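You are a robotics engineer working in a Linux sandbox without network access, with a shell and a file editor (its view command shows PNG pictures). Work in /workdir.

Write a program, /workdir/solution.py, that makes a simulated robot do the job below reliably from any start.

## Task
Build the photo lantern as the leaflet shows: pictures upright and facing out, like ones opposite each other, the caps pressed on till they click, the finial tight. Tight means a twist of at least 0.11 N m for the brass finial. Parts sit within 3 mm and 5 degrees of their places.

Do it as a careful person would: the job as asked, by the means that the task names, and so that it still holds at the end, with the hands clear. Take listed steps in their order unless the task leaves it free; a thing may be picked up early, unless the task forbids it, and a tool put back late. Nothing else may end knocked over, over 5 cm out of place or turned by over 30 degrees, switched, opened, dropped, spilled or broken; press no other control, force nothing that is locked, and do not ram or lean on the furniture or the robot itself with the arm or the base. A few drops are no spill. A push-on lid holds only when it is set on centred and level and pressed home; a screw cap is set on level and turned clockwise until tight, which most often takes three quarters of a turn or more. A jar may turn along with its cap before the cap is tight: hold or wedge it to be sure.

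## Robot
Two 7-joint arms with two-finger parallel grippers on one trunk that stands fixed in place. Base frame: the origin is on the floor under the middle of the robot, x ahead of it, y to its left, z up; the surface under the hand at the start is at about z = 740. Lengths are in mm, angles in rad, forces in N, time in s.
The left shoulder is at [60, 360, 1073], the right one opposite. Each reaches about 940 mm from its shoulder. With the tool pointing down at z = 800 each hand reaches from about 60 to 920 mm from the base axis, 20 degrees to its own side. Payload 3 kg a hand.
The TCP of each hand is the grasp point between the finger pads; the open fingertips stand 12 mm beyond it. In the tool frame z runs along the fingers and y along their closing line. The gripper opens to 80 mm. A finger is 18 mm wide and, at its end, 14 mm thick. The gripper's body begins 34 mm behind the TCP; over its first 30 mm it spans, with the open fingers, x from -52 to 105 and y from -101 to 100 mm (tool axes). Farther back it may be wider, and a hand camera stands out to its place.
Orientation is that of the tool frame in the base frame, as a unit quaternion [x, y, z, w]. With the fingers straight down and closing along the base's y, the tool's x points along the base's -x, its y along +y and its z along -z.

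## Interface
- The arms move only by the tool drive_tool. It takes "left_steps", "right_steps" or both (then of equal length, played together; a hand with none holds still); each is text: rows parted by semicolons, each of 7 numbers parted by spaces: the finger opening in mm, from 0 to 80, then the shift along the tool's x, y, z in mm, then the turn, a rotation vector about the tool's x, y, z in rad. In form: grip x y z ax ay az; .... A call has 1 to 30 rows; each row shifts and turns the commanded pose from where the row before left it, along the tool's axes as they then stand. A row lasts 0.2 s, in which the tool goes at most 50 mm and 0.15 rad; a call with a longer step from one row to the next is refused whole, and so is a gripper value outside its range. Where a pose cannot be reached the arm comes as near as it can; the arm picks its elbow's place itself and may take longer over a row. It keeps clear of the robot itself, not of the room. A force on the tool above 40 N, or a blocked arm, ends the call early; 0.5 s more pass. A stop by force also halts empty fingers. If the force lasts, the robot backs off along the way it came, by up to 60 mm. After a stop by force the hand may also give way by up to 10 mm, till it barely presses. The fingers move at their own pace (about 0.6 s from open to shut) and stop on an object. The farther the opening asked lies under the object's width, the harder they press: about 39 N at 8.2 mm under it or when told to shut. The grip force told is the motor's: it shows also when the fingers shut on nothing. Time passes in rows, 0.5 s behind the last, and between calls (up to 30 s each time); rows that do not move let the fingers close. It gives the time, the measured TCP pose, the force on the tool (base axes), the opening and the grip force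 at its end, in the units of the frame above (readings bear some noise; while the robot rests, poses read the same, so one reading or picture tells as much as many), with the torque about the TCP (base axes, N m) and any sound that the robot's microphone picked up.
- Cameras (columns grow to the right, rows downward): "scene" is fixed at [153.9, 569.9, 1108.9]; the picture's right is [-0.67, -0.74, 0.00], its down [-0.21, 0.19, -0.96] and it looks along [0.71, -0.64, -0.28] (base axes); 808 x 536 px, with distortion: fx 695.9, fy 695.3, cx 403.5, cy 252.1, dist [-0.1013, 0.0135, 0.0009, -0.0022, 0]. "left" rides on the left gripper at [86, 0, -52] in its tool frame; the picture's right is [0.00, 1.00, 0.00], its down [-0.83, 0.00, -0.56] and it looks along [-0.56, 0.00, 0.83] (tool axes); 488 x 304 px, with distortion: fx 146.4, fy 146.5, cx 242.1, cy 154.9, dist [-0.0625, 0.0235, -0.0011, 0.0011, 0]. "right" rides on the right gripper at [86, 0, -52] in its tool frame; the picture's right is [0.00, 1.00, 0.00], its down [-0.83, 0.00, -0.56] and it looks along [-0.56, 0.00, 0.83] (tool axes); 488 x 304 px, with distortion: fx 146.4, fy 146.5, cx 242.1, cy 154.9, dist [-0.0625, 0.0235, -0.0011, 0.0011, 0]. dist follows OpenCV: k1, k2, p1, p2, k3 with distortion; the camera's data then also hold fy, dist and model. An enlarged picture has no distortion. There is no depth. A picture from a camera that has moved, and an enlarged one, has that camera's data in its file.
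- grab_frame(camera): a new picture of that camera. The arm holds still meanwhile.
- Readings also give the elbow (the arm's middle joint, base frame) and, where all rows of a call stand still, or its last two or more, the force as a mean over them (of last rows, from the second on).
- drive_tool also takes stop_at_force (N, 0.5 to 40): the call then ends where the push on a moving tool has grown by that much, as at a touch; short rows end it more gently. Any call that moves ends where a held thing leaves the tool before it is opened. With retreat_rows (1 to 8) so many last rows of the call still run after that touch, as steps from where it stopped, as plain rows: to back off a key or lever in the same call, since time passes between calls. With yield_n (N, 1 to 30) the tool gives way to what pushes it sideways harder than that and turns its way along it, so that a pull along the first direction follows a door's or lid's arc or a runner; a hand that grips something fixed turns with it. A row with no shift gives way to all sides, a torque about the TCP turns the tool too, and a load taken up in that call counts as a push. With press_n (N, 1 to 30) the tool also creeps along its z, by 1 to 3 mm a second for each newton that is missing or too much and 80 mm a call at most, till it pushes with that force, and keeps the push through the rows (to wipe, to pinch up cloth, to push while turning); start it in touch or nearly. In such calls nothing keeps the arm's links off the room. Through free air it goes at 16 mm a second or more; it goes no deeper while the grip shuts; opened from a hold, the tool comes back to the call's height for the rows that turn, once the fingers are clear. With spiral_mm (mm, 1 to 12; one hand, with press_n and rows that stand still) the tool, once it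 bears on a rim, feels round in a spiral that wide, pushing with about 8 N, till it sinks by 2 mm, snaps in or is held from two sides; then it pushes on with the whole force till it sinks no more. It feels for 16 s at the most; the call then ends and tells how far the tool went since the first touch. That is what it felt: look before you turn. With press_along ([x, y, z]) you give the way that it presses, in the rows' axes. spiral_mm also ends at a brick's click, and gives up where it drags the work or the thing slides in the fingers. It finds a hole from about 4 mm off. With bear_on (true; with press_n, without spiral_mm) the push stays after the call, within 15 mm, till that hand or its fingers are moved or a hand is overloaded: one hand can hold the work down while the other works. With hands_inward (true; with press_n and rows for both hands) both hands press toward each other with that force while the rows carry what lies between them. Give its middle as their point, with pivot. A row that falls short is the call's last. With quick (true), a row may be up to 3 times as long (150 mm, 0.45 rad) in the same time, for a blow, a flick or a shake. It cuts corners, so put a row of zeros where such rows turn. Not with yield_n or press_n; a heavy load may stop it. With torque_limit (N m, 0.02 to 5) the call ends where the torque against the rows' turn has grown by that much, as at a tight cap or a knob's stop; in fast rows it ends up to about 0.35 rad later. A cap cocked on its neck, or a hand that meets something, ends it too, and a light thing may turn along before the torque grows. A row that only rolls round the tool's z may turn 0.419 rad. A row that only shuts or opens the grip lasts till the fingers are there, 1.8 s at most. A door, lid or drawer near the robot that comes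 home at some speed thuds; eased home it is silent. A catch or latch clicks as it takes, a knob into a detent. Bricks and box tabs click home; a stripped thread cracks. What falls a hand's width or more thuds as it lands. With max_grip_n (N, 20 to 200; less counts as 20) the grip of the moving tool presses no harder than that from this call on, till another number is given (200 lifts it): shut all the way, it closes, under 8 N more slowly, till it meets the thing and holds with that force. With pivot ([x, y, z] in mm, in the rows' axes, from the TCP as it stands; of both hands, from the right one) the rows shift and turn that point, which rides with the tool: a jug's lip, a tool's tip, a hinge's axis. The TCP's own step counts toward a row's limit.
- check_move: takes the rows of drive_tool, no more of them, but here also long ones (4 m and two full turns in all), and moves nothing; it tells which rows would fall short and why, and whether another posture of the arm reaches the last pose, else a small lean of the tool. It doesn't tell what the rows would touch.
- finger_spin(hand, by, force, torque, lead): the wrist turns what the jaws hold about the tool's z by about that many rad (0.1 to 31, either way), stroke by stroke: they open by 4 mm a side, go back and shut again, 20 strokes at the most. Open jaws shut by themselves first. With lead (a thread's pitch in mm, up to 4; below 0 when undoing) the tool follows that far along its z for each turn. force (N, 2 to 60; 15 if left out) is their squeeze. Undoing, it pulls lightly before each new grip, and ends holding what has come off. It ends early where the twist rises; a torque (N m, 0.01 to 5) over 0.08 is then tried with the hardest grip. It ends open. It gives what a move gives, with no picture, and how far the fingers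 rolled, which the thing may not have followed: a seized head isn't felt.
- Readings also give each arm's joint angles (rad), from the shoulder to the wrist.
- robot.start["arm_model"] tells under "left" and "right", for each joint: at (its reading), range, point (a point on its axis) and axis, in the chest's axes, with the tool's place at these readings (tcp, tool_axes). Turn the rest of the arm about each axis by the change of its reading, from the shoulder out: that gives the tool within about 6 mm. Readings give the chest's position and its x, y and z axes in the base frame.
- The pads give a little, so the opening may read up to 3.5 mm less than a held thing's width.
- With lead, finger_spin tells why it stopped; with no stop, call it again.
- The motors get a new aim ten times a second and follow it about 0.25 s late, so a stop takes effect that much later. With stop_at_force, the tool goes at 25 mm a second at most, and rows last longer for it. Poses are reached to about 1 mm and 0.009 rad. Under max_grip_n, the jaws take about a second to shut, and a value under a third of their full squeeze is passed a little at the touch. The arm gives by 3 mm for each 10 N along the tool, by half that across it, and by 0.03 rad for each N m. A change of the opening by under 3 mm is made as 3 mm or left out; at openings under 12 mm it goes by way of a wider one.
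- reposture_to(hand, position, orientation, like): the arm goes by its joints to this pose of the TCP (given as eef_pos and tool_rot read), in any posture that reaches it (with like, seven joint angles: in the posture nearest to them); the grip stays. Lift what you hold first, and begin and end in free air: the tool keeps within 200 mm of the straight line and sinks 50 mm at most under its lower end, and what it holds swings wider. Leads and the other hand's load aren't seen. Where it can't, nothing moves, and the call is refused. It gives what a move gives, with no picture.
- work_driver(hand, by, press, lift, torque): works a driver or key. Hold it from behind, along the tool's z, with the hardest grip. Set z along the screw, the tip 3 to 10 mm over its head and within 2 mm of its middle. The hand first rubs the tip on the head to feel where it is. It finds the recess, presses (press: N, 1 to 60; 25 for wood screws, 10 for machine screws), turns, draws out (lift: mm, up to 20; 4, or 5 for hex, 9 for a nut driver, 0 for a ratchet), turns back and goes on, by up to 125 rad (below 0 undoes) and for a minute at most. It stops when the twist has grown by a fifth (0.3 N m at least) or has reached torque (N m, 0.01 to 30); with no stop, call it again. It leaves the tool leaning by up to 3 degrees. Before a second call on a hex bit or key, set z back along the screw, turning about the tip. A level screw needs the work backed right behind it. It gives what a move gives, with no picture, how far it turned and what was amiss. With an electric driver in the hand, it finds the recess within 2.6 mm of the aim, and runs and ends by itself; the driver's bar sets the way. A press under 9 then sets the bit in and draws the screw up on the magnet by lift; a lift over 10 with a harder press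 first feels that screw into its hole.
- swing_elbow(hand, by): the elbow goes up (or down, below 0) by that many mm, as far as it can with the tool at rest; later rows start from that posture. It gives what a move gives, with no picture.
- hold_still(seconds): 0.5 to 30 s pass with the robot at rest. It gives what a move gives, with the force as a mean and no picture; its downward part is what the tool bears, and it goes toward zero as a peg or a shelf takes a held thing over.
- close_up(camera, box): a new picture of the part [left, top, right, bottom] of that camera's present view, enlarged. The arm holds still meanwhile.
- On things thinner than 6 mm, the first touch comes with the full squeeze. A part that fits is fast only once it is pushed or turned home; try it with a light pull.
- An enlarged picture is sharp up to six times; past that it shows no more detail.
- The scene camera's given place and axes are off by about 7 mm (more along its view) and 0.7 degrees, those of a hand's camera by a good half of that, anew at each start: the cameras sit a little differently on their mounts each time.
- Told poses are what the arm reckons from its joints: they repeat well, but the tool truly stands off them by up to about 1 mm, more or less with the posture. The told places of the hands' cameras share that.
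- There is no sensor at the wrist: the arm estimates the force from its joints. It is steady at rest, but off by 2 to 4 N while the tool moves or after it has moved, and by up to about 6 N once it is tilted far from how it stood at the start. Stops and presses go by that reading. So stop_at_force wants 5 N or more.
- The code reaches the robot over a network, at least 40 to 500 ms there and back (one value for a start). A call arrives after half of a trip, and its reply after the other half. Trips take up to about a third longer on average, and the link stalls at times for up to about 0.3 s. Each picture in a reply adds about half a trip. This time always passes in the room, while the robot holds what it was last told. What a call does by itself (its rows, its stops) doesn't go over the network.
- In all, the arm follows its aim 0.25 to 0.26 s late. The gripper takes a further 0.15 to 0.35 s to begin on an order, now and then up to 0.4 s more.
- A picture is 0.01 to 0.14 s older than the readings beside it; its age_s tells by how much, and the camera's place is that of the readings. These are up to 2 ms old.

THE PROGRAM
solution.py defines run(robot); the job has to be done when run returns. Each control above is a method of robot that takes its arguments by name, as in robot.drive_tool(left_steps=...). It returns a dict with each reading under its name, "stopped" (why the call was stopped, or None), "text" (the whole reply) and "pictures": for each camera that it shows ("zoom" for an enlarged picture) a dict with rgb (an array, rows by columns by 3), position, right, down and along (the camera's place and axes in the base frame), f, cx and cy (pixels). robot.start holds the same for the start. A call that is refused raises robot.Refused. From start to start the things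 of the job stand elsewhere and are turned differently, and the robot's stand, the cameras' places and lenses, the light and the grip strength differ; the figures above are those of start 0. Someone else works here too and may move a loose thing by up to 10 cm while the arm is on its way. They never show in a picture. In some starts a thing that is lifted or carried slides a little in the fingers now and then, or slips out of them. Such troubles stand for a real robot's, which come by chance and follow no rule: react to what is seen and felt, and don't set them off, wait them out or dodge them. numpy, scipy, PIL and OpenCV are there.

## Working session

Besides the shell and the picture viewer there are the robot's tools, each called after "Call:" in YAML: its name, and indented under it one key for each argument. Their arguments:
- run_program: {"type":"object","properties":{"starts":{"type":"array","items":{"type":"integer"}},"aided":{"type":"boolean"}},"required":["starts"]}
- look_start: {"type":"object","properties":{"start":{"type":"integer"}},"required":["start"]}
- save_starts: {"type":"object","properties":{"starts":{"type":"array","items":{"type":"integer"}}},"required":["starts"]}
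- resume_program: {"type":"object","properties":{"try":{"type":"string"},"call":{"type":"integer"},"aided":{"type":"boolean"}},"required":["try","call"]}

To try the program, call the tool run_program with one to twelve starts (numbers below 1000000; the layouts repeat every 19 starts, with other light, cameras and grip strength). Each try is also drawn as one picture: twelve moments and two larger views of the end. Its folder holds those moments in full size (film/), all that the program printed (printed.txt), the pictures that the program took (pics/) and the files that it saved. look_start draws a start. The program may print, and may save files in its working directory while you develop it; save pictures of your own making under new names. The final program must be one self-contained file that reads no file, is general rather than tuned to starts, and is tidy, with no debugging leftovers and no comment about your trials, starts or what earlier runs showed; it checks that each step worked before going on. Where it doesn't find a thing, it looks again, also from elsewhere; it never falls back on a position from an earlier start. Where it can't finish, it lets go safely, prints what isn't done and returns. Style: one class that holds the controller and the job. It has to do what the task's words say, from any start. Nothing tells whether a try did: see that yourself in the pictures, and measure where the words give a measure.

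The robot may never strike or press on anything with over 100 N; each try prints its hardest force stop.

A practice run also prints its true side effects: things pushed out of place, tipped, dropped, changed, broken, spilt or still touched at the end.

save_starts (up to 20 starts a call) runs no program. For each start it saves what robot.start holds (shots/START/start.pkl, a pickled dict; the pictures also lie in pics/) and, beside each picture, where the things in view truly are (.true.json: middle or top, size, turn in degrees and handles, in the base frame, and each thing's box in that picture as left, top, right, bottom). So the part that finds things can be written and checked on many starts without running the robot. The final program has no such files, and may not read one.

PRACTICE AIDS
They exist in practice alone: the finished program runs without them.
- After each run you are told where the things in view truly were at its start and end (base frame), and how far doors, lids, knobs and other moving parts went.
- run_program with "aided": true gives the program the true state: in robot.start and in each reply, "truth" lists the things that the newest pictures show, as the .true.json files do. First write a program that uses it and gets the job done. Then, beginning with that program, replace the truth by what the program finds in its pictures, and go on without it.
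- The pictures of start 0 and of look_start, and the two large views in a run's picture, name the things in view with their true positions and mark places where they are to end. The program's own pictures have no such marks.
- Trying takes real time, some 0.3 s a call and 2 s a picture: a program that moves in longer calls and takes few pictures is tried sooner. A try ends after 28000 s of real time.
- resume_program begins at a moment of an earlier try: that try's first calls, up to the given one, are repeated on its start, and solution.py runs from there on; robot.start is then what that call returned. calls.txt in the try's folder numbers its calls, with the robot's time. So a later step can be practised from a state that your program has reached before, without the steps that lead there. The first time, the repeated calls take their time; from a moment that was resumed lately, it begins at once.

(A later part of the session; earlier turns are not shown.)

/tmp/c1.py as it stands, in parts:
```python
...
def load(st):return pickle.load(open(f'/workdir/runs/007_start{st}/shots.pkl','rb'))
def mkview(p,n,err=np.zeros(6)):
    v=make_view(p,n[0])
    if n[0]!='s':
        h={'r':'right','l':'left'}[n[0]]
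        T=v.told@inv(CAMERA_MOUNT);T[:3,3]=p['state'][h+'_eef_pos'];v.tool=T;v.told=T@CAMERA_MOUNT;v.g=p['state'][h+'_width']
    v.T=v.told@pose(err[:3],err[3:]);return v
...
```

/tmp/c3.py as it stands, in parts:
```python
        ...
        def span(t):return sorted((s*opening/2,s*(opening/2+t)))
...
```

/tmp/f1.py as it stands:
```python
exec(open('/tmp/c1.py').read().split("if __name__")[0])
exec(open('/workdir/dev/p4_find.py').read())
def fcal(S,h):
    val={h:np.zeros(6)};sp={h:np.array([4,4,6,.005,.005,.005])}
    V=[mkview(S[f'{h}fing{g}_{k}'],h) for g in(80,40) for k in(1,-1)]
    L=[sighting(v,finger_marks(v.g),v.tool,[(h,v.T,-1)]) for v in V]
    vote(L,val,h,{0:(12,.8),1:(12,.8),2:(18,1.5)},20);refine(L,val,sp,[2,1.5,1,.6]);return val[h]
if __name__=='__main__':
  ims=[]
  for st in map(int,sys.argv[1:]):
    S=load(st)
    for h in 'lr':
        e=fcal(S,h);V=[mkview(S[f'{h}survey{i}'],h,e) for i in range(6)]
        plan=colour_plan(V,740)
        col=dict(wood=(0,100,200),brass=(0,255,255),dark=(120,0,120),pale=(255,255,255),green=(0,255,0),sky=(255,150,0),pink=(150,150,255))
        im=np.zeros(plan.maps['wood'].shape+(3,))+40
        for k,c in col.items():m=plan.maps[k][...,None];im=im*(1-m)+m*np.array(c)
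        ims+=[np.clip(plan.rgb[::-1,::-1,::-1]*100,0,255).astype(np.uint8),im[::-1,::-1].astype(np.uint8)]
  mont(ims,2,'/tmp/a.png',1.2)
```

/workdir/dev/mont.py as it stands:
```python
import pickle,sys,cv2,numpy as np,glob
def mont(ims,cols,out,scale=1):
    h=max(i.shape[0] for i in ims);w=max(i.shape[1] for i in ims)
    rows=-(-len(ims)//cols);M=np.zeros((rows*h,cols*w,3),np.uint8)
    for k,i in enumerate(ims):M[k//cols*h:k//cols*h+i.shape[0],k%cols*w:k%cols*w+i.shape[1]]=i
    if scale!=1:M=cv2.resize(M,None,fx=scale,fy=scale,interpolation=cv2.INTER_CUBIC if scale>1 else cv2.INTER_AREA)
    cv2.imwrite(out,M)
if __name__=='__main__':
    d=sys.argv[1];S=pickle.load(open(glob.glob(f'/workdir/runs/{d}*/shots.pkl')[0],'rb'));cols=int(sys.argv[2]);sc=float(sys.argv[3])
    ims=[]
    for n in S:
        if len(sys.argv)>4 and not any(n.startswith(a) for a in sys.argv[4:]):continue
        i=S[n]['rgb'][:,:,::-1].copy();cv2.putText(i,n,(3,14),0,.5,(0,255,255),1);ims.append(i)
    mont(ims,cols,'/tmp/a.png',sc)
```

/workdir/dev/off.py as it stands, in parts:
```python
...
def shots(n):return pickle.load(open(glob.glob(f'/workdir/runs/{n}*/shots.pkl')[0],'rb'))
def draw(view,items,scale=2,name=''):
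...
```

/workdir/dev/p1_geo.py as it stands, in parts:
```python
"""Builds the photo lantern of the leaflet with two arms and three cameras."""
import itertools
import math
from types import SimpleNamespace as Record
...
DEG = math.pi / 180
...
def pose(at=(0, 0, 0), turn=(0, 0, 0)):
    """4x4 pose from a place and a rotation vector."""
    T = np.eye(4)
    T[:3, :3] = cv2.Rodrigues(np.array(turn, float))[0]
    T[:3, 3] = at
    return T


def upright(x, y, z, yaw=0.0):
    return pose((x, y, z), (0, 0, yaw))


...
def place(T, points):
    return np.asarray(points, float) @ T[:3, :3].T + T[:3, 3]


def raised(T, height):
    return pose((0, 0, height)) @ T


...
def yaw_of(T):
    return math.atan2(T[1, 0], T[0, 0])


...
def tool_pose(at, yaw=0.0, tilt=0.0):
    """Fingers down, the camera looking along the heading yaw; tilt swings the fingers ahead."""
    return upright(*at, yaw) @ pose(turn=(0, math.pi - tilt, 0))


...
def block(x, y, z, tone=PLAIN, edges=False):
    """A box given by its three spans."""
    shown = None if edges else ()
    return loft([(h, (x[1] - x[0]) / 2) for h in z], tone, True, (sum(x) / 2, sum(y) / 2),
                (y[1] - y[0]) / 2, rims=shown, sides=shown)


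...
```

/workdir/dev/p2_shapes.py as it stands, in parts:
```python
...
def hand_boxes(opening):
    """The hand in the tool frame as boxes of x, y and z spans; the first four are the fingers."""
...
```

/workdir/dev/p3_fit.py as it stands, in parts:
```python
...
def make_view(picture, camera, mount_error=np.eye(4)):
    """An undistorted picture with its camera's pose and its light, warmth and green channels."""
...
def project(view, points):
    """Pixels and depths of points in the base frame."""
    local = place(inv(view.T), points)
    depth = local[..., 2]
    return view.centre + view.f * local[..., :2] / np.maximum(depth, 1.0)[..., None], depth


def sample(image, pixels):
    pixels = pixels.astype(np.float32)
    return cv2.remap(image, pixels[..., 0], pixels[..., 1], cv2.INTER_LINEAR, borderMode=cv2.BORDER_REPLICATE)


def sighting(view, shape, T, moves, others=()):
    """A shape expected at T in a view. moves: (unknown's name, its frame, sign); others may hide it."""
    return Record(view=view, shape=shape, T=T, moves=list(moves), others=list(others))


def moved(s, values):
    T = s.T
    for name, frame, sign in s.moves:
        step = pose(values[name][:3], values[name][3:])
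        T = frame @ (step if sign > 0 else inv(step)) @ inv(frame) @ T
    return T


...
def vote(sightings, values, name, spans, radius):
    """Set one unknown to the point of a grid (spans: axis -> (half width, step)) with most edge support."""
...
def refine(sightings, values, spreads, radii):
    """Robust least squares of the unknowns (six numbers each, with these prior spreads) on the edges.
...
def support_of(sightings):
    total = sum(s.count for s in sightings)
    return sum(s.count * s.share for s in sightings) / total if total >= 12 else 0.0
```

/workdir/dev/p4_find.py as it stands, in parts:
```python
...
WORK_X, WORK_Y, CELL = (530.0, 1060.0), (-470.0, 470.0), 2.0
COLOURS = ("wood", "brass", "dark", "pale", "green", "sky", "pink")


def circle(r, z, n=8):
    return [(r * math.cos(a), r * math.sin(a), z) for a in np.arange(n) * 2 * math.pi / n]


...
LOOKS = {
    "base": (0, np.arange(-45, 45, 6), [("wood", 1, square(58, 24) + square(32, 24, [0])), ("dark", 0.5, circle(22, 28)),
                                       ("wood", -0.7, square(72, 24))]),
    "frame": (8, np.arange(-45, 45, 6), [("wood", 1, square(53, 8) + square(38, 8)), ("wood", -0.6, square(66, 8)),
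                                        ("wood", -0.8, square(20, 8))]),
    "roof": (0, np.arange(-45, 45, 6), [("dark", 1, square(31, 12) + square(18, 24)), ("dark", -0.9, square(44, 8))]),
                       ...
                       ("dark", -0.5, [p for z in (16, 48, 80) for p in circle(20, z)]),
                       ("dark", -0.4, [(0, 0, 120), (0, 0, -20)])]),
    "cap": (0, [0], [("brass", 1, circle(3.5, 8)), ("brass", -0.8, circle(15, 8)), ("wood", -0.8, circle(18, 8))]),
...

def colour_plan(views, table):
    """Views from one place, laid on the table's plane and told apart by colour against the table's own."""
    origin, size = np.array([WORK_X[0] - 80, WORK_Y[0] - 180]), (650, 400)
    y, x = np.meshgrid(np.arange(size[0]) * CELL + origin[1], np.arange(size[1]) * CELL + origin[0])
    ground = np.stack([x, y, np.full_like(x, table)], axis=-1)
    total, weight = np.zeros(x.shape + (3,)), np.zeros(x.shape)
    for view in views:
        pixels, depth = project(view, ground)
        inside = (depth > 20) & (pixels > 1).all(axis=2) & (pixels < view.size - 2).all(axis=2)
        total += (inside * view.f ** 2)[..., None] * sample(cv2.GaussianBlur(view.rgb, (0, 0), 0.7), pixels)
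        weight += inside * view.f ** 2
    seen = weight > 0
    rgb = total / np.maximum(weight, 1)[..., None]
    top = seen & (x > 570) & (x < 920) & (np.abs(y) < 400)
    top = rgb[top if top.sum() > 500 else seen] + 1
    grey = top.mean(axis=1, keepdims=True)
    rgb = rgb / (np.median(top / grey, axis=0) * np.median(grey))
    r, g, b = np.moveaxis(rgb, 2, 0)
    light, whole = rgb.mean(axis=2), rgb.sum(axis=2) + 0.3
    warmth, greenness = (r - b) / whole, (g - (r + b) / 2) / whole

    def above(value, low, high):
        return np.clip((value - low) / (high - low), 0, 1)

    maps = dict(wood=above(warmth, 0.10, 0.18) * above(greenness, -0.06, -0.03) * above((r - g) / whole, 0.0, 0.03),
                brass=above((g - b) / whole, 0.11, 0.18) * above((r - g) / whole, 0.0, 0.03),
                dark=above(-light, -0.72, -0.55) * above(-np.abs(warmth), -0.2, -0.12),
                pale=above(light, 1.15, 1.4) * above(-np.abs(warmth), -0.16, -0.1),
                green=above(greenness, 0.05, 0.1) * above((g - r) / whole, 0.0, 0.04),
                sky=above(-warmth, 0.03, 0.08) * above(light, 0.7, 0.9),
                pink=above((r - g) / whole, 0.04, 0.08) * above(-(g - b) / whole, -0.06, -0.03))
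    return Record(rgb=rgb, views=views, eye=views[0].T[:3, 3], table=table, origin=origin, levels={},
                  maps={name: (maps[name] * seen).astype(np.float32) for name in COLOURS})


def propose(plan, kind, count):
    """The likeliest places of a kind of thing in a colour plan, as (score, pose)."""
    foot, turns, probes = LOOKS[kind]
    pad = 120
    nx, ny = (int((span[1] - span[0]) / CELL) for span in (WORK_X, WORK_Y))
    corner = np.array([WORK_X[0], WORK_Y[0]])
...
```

```bash
cd /workdir; python3 - <<'EOF'
import pickle,json,glob,numpy as np
np.set_printoptions(precision=3,suppress=True,linewidth=160)
for st in(0,5,11):
    d=pickle.load(open(f'shots/{st}/start.pkl','rb'))
    print({k:v for k,v in d.items() if k in('chest position','chest axes','left_eef_pos','right_eef_pos','left_tool_rot')})
    if st==0:
        print(list(d));m=d['arm_model']['right']
        for k in m:print(k,np.array(m[k]).tolist())
        print({k:(v if k!='rgb' else v.shape) for k,v in d['pictures']['left'].items()})
        print({k:(v if k!='rgb' else v.shape) for k,v in d['pictures']['scene'].items()})
print(glob.glob('shots/3/pics/*'))
print(json.load(open(glob.glob('shots/3/pics/*scene.true.json')[0])).__repr__()[:600])
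S=pickle.load(open('runs/007_start1/shots.pkl','rb'));print(S['rbase1']['state']['right_tool_rot'],S['rbase1']['state']['right_eef_pos'],{k:v for k,v in S['rbase1'].items() if k not in('rgb','state')})
EOF
cat show_truth.py
```

```text
{'left_eef_pos': [524.2, 218.0, 1091.7], 'left_tool_rot': [0.0, 1.0, 0.0, 0.0], 'right_eef_pos': [574.9, -221.6, 1056.8], 'chest position': [0.1, -0.1, 1073.0], 'chest axes': [[1.0, -0.0004, 0.0], [0.0004, 1.0, 0.0], [0.0, 0.0, 1.0]]}
['stopped', 'text', 't', 'left_eef_pos', 'left_tool_rot', 'left_wrist_force', 'left_ft_torque', 'left_width', 'left_grip_force', 'left_joint angles', 'left_elbow', 'right_eef_pos', 'right_tool_rot', 'right_wrist_force', 'right_ft_torque', 'right_width', 'right_grip_force', 'right_joint angles', 'right_elbow', 'chest position', 'chest axes', 'pictures', 'arm_model']
at [0.18553, -0.02758, 0.07732, 2.1403, 0.00262, 1.02852, 0.26145]
range [[-2.86234, 2.86234], [-1.72788, 1.72788], [-2.86234, 2.86234], [0.10472, 3.03687], [-2.86234, 2.86234], [-0.57596, 3.12414], [-3.64774, 2.07694]]
point [[60.0, -360.0, 0.0], [60.0, -360.0, 0.0], [51.4, -361.6, 315.9], [131.1, -340.2, 318.1], [489.9, -243.9, 190.7], [489.9, -243.9, 190.7], [574.9, -221.1, 83.8]]
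axis [[0.0, 0.0, 1.0], [-0.1844, 0.9828, 0.0], [-0.0271, -0.0051, 0.9996], [-0.2598, 0.9657, -0.0021], [0.8276, 0.2215, -0.5158], [-0.2585, 0.966, 0.0001], [0.0002, 0.0002, -1.0]]
slides [False, False, False, False, False, False, False]
tcp [575.0, -221.1, -16.2]
tool_axes [[-1.0, 0.0, -0.0002], [0.0, 1.0, 0.0002], [0.0002, 0.0002, -1.0]]
{'position': array([ 438.6,  217.7, 1144. ]), 'right': array([-0.   ,  1.   ,  0.001]), 'down': array([ 0.827, -0.   ,  0.562]), 'along': array([ 0.562,  0.001, -0.827]), 'f': 146.4, 'cx': 242.1, 'cy': 154.9, 'fy': 146.5, 'dist': array([-0.062,  0.024, -0.001,  0.001,  0.   ]), 'model': 'radial', 'age_s': 0.113, 'rgb': (304, 488, 3)}
{'position': array([ 153.9,  569.9, 1108.9]), 'right': array([-0.67 , -0.742,  0.   ]), 'down': array([-0.211,  0.19 , -0.959]), 'along': array([ 0.712, -0.642, -0.284]), 'f': 695.9, 'cx': 403.5, 'cy': 252.1, 'fy': 695.3, 'dist': array([-0.101,  0.013,  0.001, -0.002,  0.   ]), 'model': 'radial', 'age_s': 0.119, 'rgb': (536, 808, 3)}
{'left_eef_pos': [598.3, 255.3, 1057.5], 'left_tool_rot': [0.001, 1.0, 0.0, 0.0], 'right_eef_pos': [642.7, -212.2, 987.6], 'chest position': [-0.0, -0.1, 1073.0], 'chest axes': [[1.0, -0.0004, 0.0], [0.0004, 1.0, 0.0], [0.0, 0.0, 1.0]]}
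{'left_eef_pos': [567.3, 344.6, 1087.3], 'left_tool_rot': [0.0, 1.0, 0.0, 0.0], 'right_eef_pos': [524.3, -195.2, 1087.6], 'chest position': [-0.1, 0.1, 1072.9], 'chest axes': [[1.0, 0.0, 0.0], [0.0, 1.0, 0.0], [0.0, 0.0, 1.0]]}
['shots/3/pics/000_scene.png', 'shots/3/pics/000_left.json', 'shots/3/pics/000_left.png', 'shots/3/pics/000_scene.json', 'shots/3/pics/000_scene.true.json', 'shots/3/pics/000_right.true.json', 'shots/3/pics/000_right.png', 'shots/3/pics/000_left.true.json', 'shots/3/pics/000_right.json']
{'time_s': 0.0, 'things': [{'name': 'lantern base', 'centre': [714.0, 22.0, 804.0], 'size': [128.0, 128.0, 128.0], 'yaw': -103.0, 'tilt': 0, 'foot_top_z': [740.0, 868.0], 'box': [358, 248, 499, 394]}, {'name': 'battery tea light', 'centre': [672.0, 150.0, 760.0], 'size': [38.0, 38.0, 39.0], 'yaw': 176.0, 'tilt': 0, 'foot_top_z': [740.0, 779.0], 'box': [406, 387, 434, 427]}, {'name': 'diffuser tube', 'centre': [671.0, 234.0, 775.0], 'size': [56.0, 56.0, 70.0], 'yaw': -173.0, 'tilt': 0, 'foot_top_z': [740.0, 810.0], 'box': [351, 385, 409, 478]}, {'name': 'top frame', 'centre': [689.0, -274.0, 75
[-0.674, 0.737, 0.029, 0.033] [689.6, -38.5, 935.1] {'position': array([ 681.6, -129.8,  979.5]), 'right': array([-0.996,  0.09 , -0.   ]), 'down': array([0.069, 0.771, 0.633]), 'along': array([ 0.057,  0.63 , -0.774]), 'f': 252.3, 'cx': 269.3, 'cy': 148.8, 'age_s': 0.041}
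import json,glob,sys
for s in range(19):
    seen={}
    for c in ['scene','left','right']:
        for t in json.load(open(f'shots/{s}/pics/000_{c}.true.json'))['things']:
            seen[(t['name'],tuple(t['centre']))]=t
    print('--- start',s)
    for k in sorted(seen):
        t=seen[k]; print('  ',t['name'],t['centre'],t['size'],t['yaw'],t['tilt'],t['foot_top_z'],{a:b for a,b in t.items() if a not in('name','centre','size','yaw','tilt','foot_top_z','box')} or '')
```

```bash
cd /workdir/dev; cat > /tmp/plan_test.py <<'EOF'
import sys,json,time;sys.path.insert(0,'/workdir/dev')
exec(open('/workdir/dev/off.py').read())
NM={'lantern base':'base','battery tea light':'light','diffuser tube':'tube','top frame':'frame','lantern roof':'roof','corner post':'post','dog picture pane':'dog','hills picture pane':'hills','push cap':'cap'}
def truth(s):
    seen={}
    for c in ['scene','left','right']:
        for t in json.load(open(f'/workdir/shots/{s}/pics/000_{c}.true.json'))['things']:seen[(t['name'],tuple(t['centre']))]=t
    return [Record(kind=NM[t['name']],T=upright(*t['centre'][:2],t['foot_top_z'][0],(t['yaw']+90)*DEG)) for t in seen.values()]
def strain(side,T):
    d=T[:3,3]-207*T[:3,2]-[60,360*side,1073];a=d@T[:3,2]
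    return math.hypot(a,np.linalg.norm(d-a*T[:3,2])-88)
if __name__=='__main__':
  for s in range(19):
    th=truth(s);B=[t for t in th if t.kind=='base'][0].T;out=[]
    for t in th:
        if t.kind in('dog','hills'):
            best=[]
            for tilt in range(0,46,5):
                m=min(max(strain(1,raised(t.T,h)@tool_pose((0,y,84),90*DEG,k*tilt*DEG)) for h in(0,25)) for k in(1,-1) for y in(-20,0,20))
                if m<708:best=tilt;break
            else:best=f'X{m:.0f}'
            out.append(f'{t.kind}{t.T[0,3]:.0f},{t.T[1,3]:.0f}:{best}')
    print(s,f'{B[0,3]:.0f} {B[1,3]:.0f} {yaw_of(B)/DEG:.0f}',len(th),' '.join(out), 'fin',[round(strain(k,B@tool_pose((0,0,180)))) for k in(1,-1)])
EOF
python3 /tmp/plan_test.py
```

```text
0 760 23 -4 16 dog747,311:0 hills749,199:0 dog839,200:0 hills837,312:0 fin [691, 712]
1 719 31 -1 16 dog751,344:0 hills755,232:0 dog845,236:0 hills841,347:0 fin [651, 680]
2 714 31 15 16 dog764,304:0 hills775,193:0 dog864,201:30 hills854,313:0 fin [646, 676]
3 714 22 -13 16 dog766,284:0 hills806,179:0 dog890,212:30 hills850,316:0 fin [650, 672]
4 763 20 31 16 dog779,309:0 hills780,197:0 dog870,198:X725 hills869,310:X728 fin [695, 713]
5 730 14 24 16 dog761,324:0 hills748,213:0 dog837,202:0 hills851,314:0 fin [668, 681]
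6 707 35 -7 16 dog742,308:0 hills745,196:0 dog835,198:0 hills832,310:0 fin [638, 672]
7 757 31 -19 16 dog749,326:0 hills770,216:0 dog858,232:10 hills838,343:0 fin [685, 713]
8 753 25 29 16 dog747,306:0 hills749,194:0 dog839,195:0 hills837,307:0 fin [684, 707]
9 714 14 15 16 dog764,341:0 hills757,229:0 dog847,224:5 hills853,336:0 fin [654, 668]
10 710 24 15 16 dog739,309:0 hills740,197:0 dog830,198:0 hills829,310:0 fin [646, 669]
11 720 22 -18 16 dog764,296:0 hills760,184:0 dog850,181:X714 hills854,293:X718 fin [656, 677]
12 762 5 16 16 dog733,291:0 hills748,180:0 dog837,191:0 hills822,302:0 fin [701, 705]
13 708 31 -2 16 dog743,301:0 hills746,189:0 dog836,191:0 hills833,303:0 fin [641, 671]
14 737 7 2 16 dog727,260:0 hills728,148:0 dog818,148:0 hills817,260:0 fin [678, 684]
15 766 2 4 16 dog810,263:0 hills797,151:0 dog886,141:X764 hills900,252:X773 fin [706, 707]
16 759 -2 -4 16 dog807,310:0 hills752,212:0 dog830,168:0 hills885,266:30 fin [701, 699]
17 709 45 -6 16 dog782,308:0 hills802,198:0 dog891,214:X722 hills870,324:X710 fin [636, 679]
18 731 38 3 16 dog761,327:0 hills735,218:0 dog823,197:0 hills849,306:0 fin [658, 694]
```

```bash
cd /workdir/dev; python3 - <<'EOF'
s=open('p4_find.py').read()
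a=s.index('def colour_plan')
s=s[:a]+'''def colour_plan(views, table):
    """Views from one place, laid on the table's plane and told apart by colour against the table's own."""
    origin, size = np.array([WORK_X[0] - 80, WORK_Y[0] - 180]), (650, 400)
    y, x = np.meshgrid(np.arange(size[0]) * CELL + origin[1], np.arange(size[1]) * CELL + origin[0])
    ground = np.stack([x, y, np.full_like(x, table)], axis=-1)
    total, weight = np.zeros(x.shape + (3,)), np.zeros(x.shape)
    for view in views:
        free = np.ones(view.rgb.shape[:2], np.float32)
        for box in hand_boxes(view.opening)[:4]:
            corners = project(view, place(view.tool, list(itertools.product(*box))))[0]
            cv2.fillConvexPoly(free, cv2.convexHull(corners.astype(np.int32)), 0.0)
        pixels, depth = project(view, ground)
        inside = (depth > 20) & (pixels > 1).all(axis=2) & (pixels < view.size - 2).all(axis=2)
        share = inside * sample(free, pixels) * view.f ** 2
        total += share[..., None] * sample(cv2.GaussianBlur(view.rgb, (0, 0), 0.7), pixels)
        weight += share
    seen = weight > 1
    rgb = total / np.maximum(weight, 1)[..., None]
    top = seen & (x > 570) & (x < 920) & (np.abs(y) < 400)
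    top = rgb[top if top.sum() > 500 else seen] + 1
    grey = top.mean(axis=1, keepdims=True)
    rgb = rgb / (np.median(top / grey, axis=0) * np.median(grey))
    r, g, b = np.moveaxis(rgb, 2, 0)
    light, whole = rgb.mean(axis=2), rgb.sum(axis=2) + 0.3
    warmth, greenness = (r - b) / whole, (g - (r + b) / 2) / whole

    def above(value, low, high):
        return np.clip((value - low) / (high - low), 0, 1)

    maps = dict(wood=above(warmth, 0.10, 0.18) * above(greenness, -0.06, -0.03) * above((r - g) / whole, 0.0, 0.03),
                brass=above((g - b) / whole, 0.11, 0.18) * above((r - g) / whole, 0.0, 0.03),
                dark=above(-light, -0.72, -0.55) * above(-np.abs(warmth), -0.2, -0.12),
                pale=above(light, 1.15, 1.4) * above(-np.abs(warmth), -0.16, -0.1),
                green=above(greenness, 0.05, 0.1) * above((g - r) / whole, 0.0, 0.04),
                sky=above(-warmth, 0.03, 0.08) * above(light, 0.7, 0.9),
                pink=above((r - g) / whole, 0.04, 0.08) * above(-(g - b) / whole, -0.06, -0.03),
                seen=1.0)
    return Record(views=views, eye=views[0].T[:3, 3], table=table, origin=origin,
                  maps={name: (share * seen).astype(np.float32) for name, share in maps.items()})


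def propose(plans, kind, count):
    """The likeliest places of a kind of thing in some colour plans, as (score, pose); near views count most."""
    foot, turns, probes = LOOKS[kind]
    pad = 120
    nx, ny = (int((span[1] - span[0]) / CELL) for span in (WORK_X, WORK_Y))
    corner = np.array([WORK_X[0], WORK_Y[0]])
    cells = corner + CELL * np.moveaxis(np.indices((nx + 2 * pad, ny + 2 * pad)) - pad, 0, 2)
    nearness = [((((cells - plan.eye[:2]) / 300) ** 2).sum(axis=2) + 1).astype(np.float32) ** -1.5 for plan in plans]

    def lifted(plan, colour, z):
        k = (plan.eye[2] - plan.table) / max(plan.eye[2] - plan.table - z, 20.0)
        shift = (plan.eye[:2] + k * (corner - pad * CELL - plan.eye[:2]) - plan.origin) / CELL
        return cv2.warpAffine(plan.maps[colour], np.array([[k, 0, shift[1]], [0, k, shift[0]]]),
                              cells.shape[1::-1], flags=cv2.INTER_LINEAR | cv2.WARP_INVERSE_MAP)

    @functools.lru_cache(64)
    def level(colour, z):
        shown, seen = (sum(w * lifted(plan, c, z) for plan, w in zip(plans, nearness)) for c in (colour, "seen"))
        return shown / (seen + 1e-4)

    best, best_turn = np.full((nx, ny), -9.0, np.float32), np.zeros((nx, ny))
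    for turn in np.array(turns) * DEG:
        score = np.zeros((nx, ny), np.float32)
        for colour, weight, points in probes:
            for x, y, z in place(upright(0, 0, foot, turn), points):
                i, j = pad + round(x / CELL), pad + round(y / CELL)
                score += weight / len(points) * level(colour, 2 * round(z / 2))[i:i + nx, j:j + ny]
        best_turn[score > best] = turn
        best = np.maximum(best, score)
    best = cv2.GaussianBlur(best, (0, 0), 0.8)
    found = []
    while len(found) < count and best.max() > 0.2:
        i, j = np.unravel_index(best.argmax(), best.shape)
        found.append((float(best[i, j]), upright(*cells[pad + i, pad + j], plans[0].table + foot, best_turn[i, j])))
        cv2.circle(best, (int(j), int(i)), int(max(np.abs(SKINS[kind][:, :2]).max() * 0.8, 20) / CELL), -9.0, -1)
    return found


'''
s=s.replace('COLOURS = ("wood", "brass", "dark", "pale", "green", "sky", "pink")\n','')
s=s.replace('''("dark", -0.4, [(0, 0, 120), (0, 0, -20)])]),''','''("dark", -0.3, [(0, 0, 110)]), ("wood", 0.5, circle(14, 0))]),''')
open('p4_find.py','w').write(s)
s=open('p1_geo.py').read()
s=s.replace("import itertools\n","import functools\nimport itertools\n")
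open('p1_geo.py','w').write(s)
s=open('/tmp/c1.py').read()
s=s.replace("v.g=p['state'][h+'_width']","v.g=v.opening=p['state'][h+'_width']")
open('/tmp/c1.py','w').write(s)
EOF
cat > /tmp/f2.py <<'EOF'
exec(open('/tmp/f1.py').read().split("if __name__=='__main__':\n  ims")[0])
NM={'lantern base':'base','battery tea light':'light','diffuser tube':'tube','top frame':'frame','lantern roof':'roof','corner post':'post','dog picture pane':'dog','hills picture pane':'hills','push cap':'cap'}
CNT=dict(base=1,light=1,tube=1,frame=1,roof=1,post=4,dog=2,hills=2,cap=4,finial=1,leaflet=1)
for st in map(int,sys.argv[1:]):
    S=load(st);t0=time.time();plans=[]
    for h in 'lr':
        e=fcal(S,h);plans.append(colour_plan([mkview(S[f'{h}survey{i}'],h,e) for i in range(6)],740))
    V=plans[0].views+plans[1].views;print('==',st)
    for kind in CNT:
            out=[]
            for sc,T in propose(plans,kind,CNT[kind]+2):
                tr=[t for t in S['truth'] if NM[t['name']]==kind]
                d=min([np.hypot(*(np.array(t['centre'][:2])-T[:2,3])) for t in tr]+[999])
                if kind=='leaflet':out.append(f'{sc:.2f}{T[:2,3]}{yaw_of(T)/DEG:.0f}');continue
                val={'t':np.zeros(6)};oth=[([block((-12,12),(-52,52),(-8,15))],T)] if kind in('dog','hills') else []
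                L=[sighting(v,SHAPES[kind],T,[('t',T,1)],oth) for v in V]
                vote(L,val,'t',{0:(8,1),1:(8,1),**({5:(.12,.03)} if len(LOOKS[kind][1])>1 else {5:(.8,.1)} if kind=='post' else {})},12)
                refine(L,val,{'t':np.array([5,5,1,0,.03*(kind in('dog','hills')),.3])},[2,1.5,1])
                T2=moved(L[0],val);d2=min([np.hypot(*(np.array(t['centre'][:2])-T2[:2,3])) for t in tr]+[999])
                out.append(f'{sc:.2f}/{support_of(L):.2f}/'+(f'{d:.0f}>{d2:.0f}' if d<20 else f'X{T[0,3]:.0f},{T[1,3]:.0f}'))
            print('  ',kind,' '.join(out))
    print('  t',round(time.time()-t0,1))
EOF
python3 /tmp/f2.py 1 3 7 29 53
```

```text
== 1
   base 1.25/0.98/1>1 0.86/0.07/X1032,-12 0.72/0.09/X778,318
   light 0.95/0.60/1>2 0.85/0.23/X972,20 0.73/0.32/X1048,-90
   tube 0.67/0.81/1>1 0.24/0.18/X1058,282 0.24/0.10/X914,62
   frame 0.92/0.84/4>1 0.44/0.11/X790,372 0.43/0.55/X790,242
   roof 0.91/0.69/4>1 0.47/0.29/X692,-98 0.45/0.27/X722,-70
   post 1.28/0.85/0>2 1.23/0.59/4>2 1.21/0.70/4>3 1.20/0.91/1>0 0.93/0.65/X864,-172 0.84/0.37/X854,-120
   dog 0.86/0.90/5>3 0.76/0.87/7>3 0.41/0.51/X934,-76 0.39/0.39/X994,-10
   hills 0.94/0.86/3>3 0.89/0.93/3>1 0.49/0.30/X840,378 0.40/0.35/X840,318
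   cap 0.97/0.47/2>2 0.96/0.53/1>2 0.96/0.36/1>2 0.96/0.42/X600,-80 0.78/0.30/X630,-148 0.66/0.14/X1048,-38
   finial 0.95/0.84/X630,-148 0.43/0.00/X594,120 0.42/0.08/X598,-84
   leaflet 0.67[982.  92.]-4 0.42[1000.  264.]-4 0.29[976. -76.]-4
  t 4.0
== 3
   base 1.20/0.69/0>1 0.78/0.05/X1058,-84 0.73/0.07/X796,282
   light 0.95/0.50/0>1 0.68/0.30/X1002,254 0.66/0.21/X1044,-138
   tube 0.71/0.75/1>0 0.28/0.05/X942,38 0.26/0.24/X1058,246
   frame 0.97/0.87/4>2 0.47/0.17/X842,198 0.46/0.11/X804,282
   roof 0.94/0.67/1>2 0.52/0.16/X708,-116 0.46/0.19/X736,-86
   post 1.27/0.77/3>1 1.25/0.91/1>1 1.20/0.73/2>4 1.17/0.57/1>8 0.87/0.41/X830,-222 0.86/0.45/17>10
   dog 0.86/0.89/4>1 0.78/0.68/4>2 0.49/0.44/X978,-62 0.48/0.35/X1022,-48
   hills 0.92/0.74/0>1 0.78/0.80/1>1 0.40/0.19/X848,346 0.38/0.30/X820,318
   cap 0.96/0.42/0>1 0.96/0.30/X592,-76 0.94/0.33/1>1 0.93/0.17/1>1 0.82/0.24/X662,-100 0.21/0.25/X1042,-114
   finial 0.91/0.56/X664,-100 0.43/0.10/X590,-80 0.41/0.10/X600,102
   leaflet 0.52[998.  44.]8 0.34[972. 210.]8 0.28[1012. -124.]4
  t 4.1
== 7
   base 1.15/0.78/1>2 0.82/0.07/X1000,-50 0.69/0.10/X854,-190
   light 0.96/0.66/1>2 0.70/0.28/X938,70 0.67/0.04/X1054,-94
   tube 0.65/0.83/2>1 0.27/0.19/X878,162 0.26/0.21/X990,80
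   frame 0.94/0.78/3>1 0.52/0.25/X798,240 0.46/0.31/X768,-260
   roof 0.92/0.82/2>3 0.50/0.23/X1026,-46 0.49/0.33/X712,-158
   post 1.28/0.79/1>4 1.26/0.78/3>3 1.24/0.80/2>6 1.21/0.81/4>1 1.05/0.58/X818,-304 0.87/0.58/X820,-204
   dog 0.91/0.91/5>1 0.84/0.80/4>3 0.48/0.27/X988,-8 0.43/0.34/X958,-16
   hills 0.92/0.88/2>3 0.89/0.90/2>2 0.47/0.26/X834,372 0.40/0.24/X834,312
   cap 0.96/0.50/X582,-2 0.96/0.20/1>2 0.96/0.45/2>1 0.96/0.38/1>1 0.78/0.36/X590,-150 0.65/0.28/X1032,-44
   finial 0.93/0.54/X590,-150 0.43/0.17/X638,108 0.43/0.11/X600,60
   leaflet 0.59[944.  76.]4 0.41[554. 458.]0 0.37[916. 258.]12
  t 4.1
== 29
   base 1.20/0.92/0>1 0.70/0.11/X770,284 0.69/0.13/X856,-180
   light 0.95/0.60/1>1 0.73/0.07/X892,50 0.72/0.19/X890,128
   tube 0.68/0.80/1>0 0.28/0.04/X1000,376 0.27/0.14/X1058,366
   frame 0.94/0.79/1>1 0.51/0.41/X774,314 0.49/0.21/X576,-196
   roof 0.96/0.85/1>0 0.48/0.09/X678,-120 0.43/0.16/X702,-94
   post 1.28/0.77/3>2 1.26/0.80/5>2 1.26/0.76/2>3 1.22/0.80/3>2 0.95/0.58/X810,-292 0.91/0.57/19>13
   dog 0.83/0.83/6>1 0.77/0.72/4>2 0.41/0.39/X896,34 0.39/0.24/X1042,328
   hills 0.91/0.85/1>2 0.84/0.92/2>1 0.50/0.16/X832,340 0.40/0.34/X842,282
   cap 0.96/0.58/1>1 0.96/0.30/0>0 0.96/0.42/1>1 0.94/0.36/X604,-116 0.80/0.37/X622,-160 0.55/0.31/X1046,134
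   finial 0.93/0.57/X622,-160 0.44/0.18/X602,-118 0.42/0.16/X586,100
   leaflet 0.53[554. 380.]0 0.51[894. 142.]0 0.40[944. 324.]0
  t 4.0
== 53
   base 1.16/0.99/0>1 0.80/0.30/X1020,-172 0.71/0.15/X1016,-114
   light 0.94/0.49/1>1 0.65/0.11/X966,-82 0.64/0.20/X958,-192
   tube 0.60/0.84/1>0 0.27/0.19/X1058,186 0.25/0.16/X944,56
   frame 0.97/0.97/1>1 0.45/0.07/X1038,-80 0.44/0.25/X846,254
   roof 0.92/0.74/2>1 0.54/0.33/X710,-124 0.47/0.23/X740,-98
   post 1.28/0.85/2>1 1.26/0.91/1>1 1.24/0.91/4>2 1.21/0.90/5>2 1.01/0.66/17>10 0.94/0.61/X814,-310
   dog 0.84/0.76/4>0 0.67/0.69/2>1 0.46/0.35/X986,-100 0.43/0.49/X962,-186
   hills 0.93/0.82/2>1 0.86/0.82/1>1 0.46/0.32/X906,282 0.40/0.37/X896,222
   cap 0.96/0.41/1>0 0.96/0.50/1>1 0.96/0.35/1>1 0.95/0.61/X652,-54 0.81/0.33/X640,-100 0.56/0.25/X1054,38
   finial 0.92/0.69/X642,-100 0.42/0.13/X696,108 0.40/0.15/X648,86
   leaflet 0.61[970.   8.]-4 0.39[972. 180.]0 0.36[ 958. -168.]-4
  t 4.0
```

```bash
cd /workdir/dev; cat > /tmp/f3.py <<'EOF'
exec(open('/tmp/f1.py').read().split("if __name__=='__main__':\n  ims")[0])
ims=[]
for st in (29,53,1,7):
    S=load(st);plans=[]
    for h in 'lr':
        e=fcal(S,h);plans.append(colour_plan([mkview(S[f'{h}survey{i}'],h,e) for i in range(6)],740))
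    P=[p for p in propose(plans,'leaflet',3) if p[1][0,3]>800];T=P[0][1]@pose(turn=(0,LEAFLET_LEAN,0))
    for h in 'lr':
        e=fcal(S,h);v=mkview(S[f'{h}base2'],h,e);ims.append(draw(v,[(SHAPES['leaflet'],T)],1,str(st)))
    p=S['scene_w'];v=make_view(p,'s');ims.append(cv2.resize(draw(v,[(SHAPES['leaflet'],T)],1),(488,308)))
mont(ims,3,'/tmp/a.png',1)
EOF
python3 /tmp/f3.py
```

```text
(no output)
```

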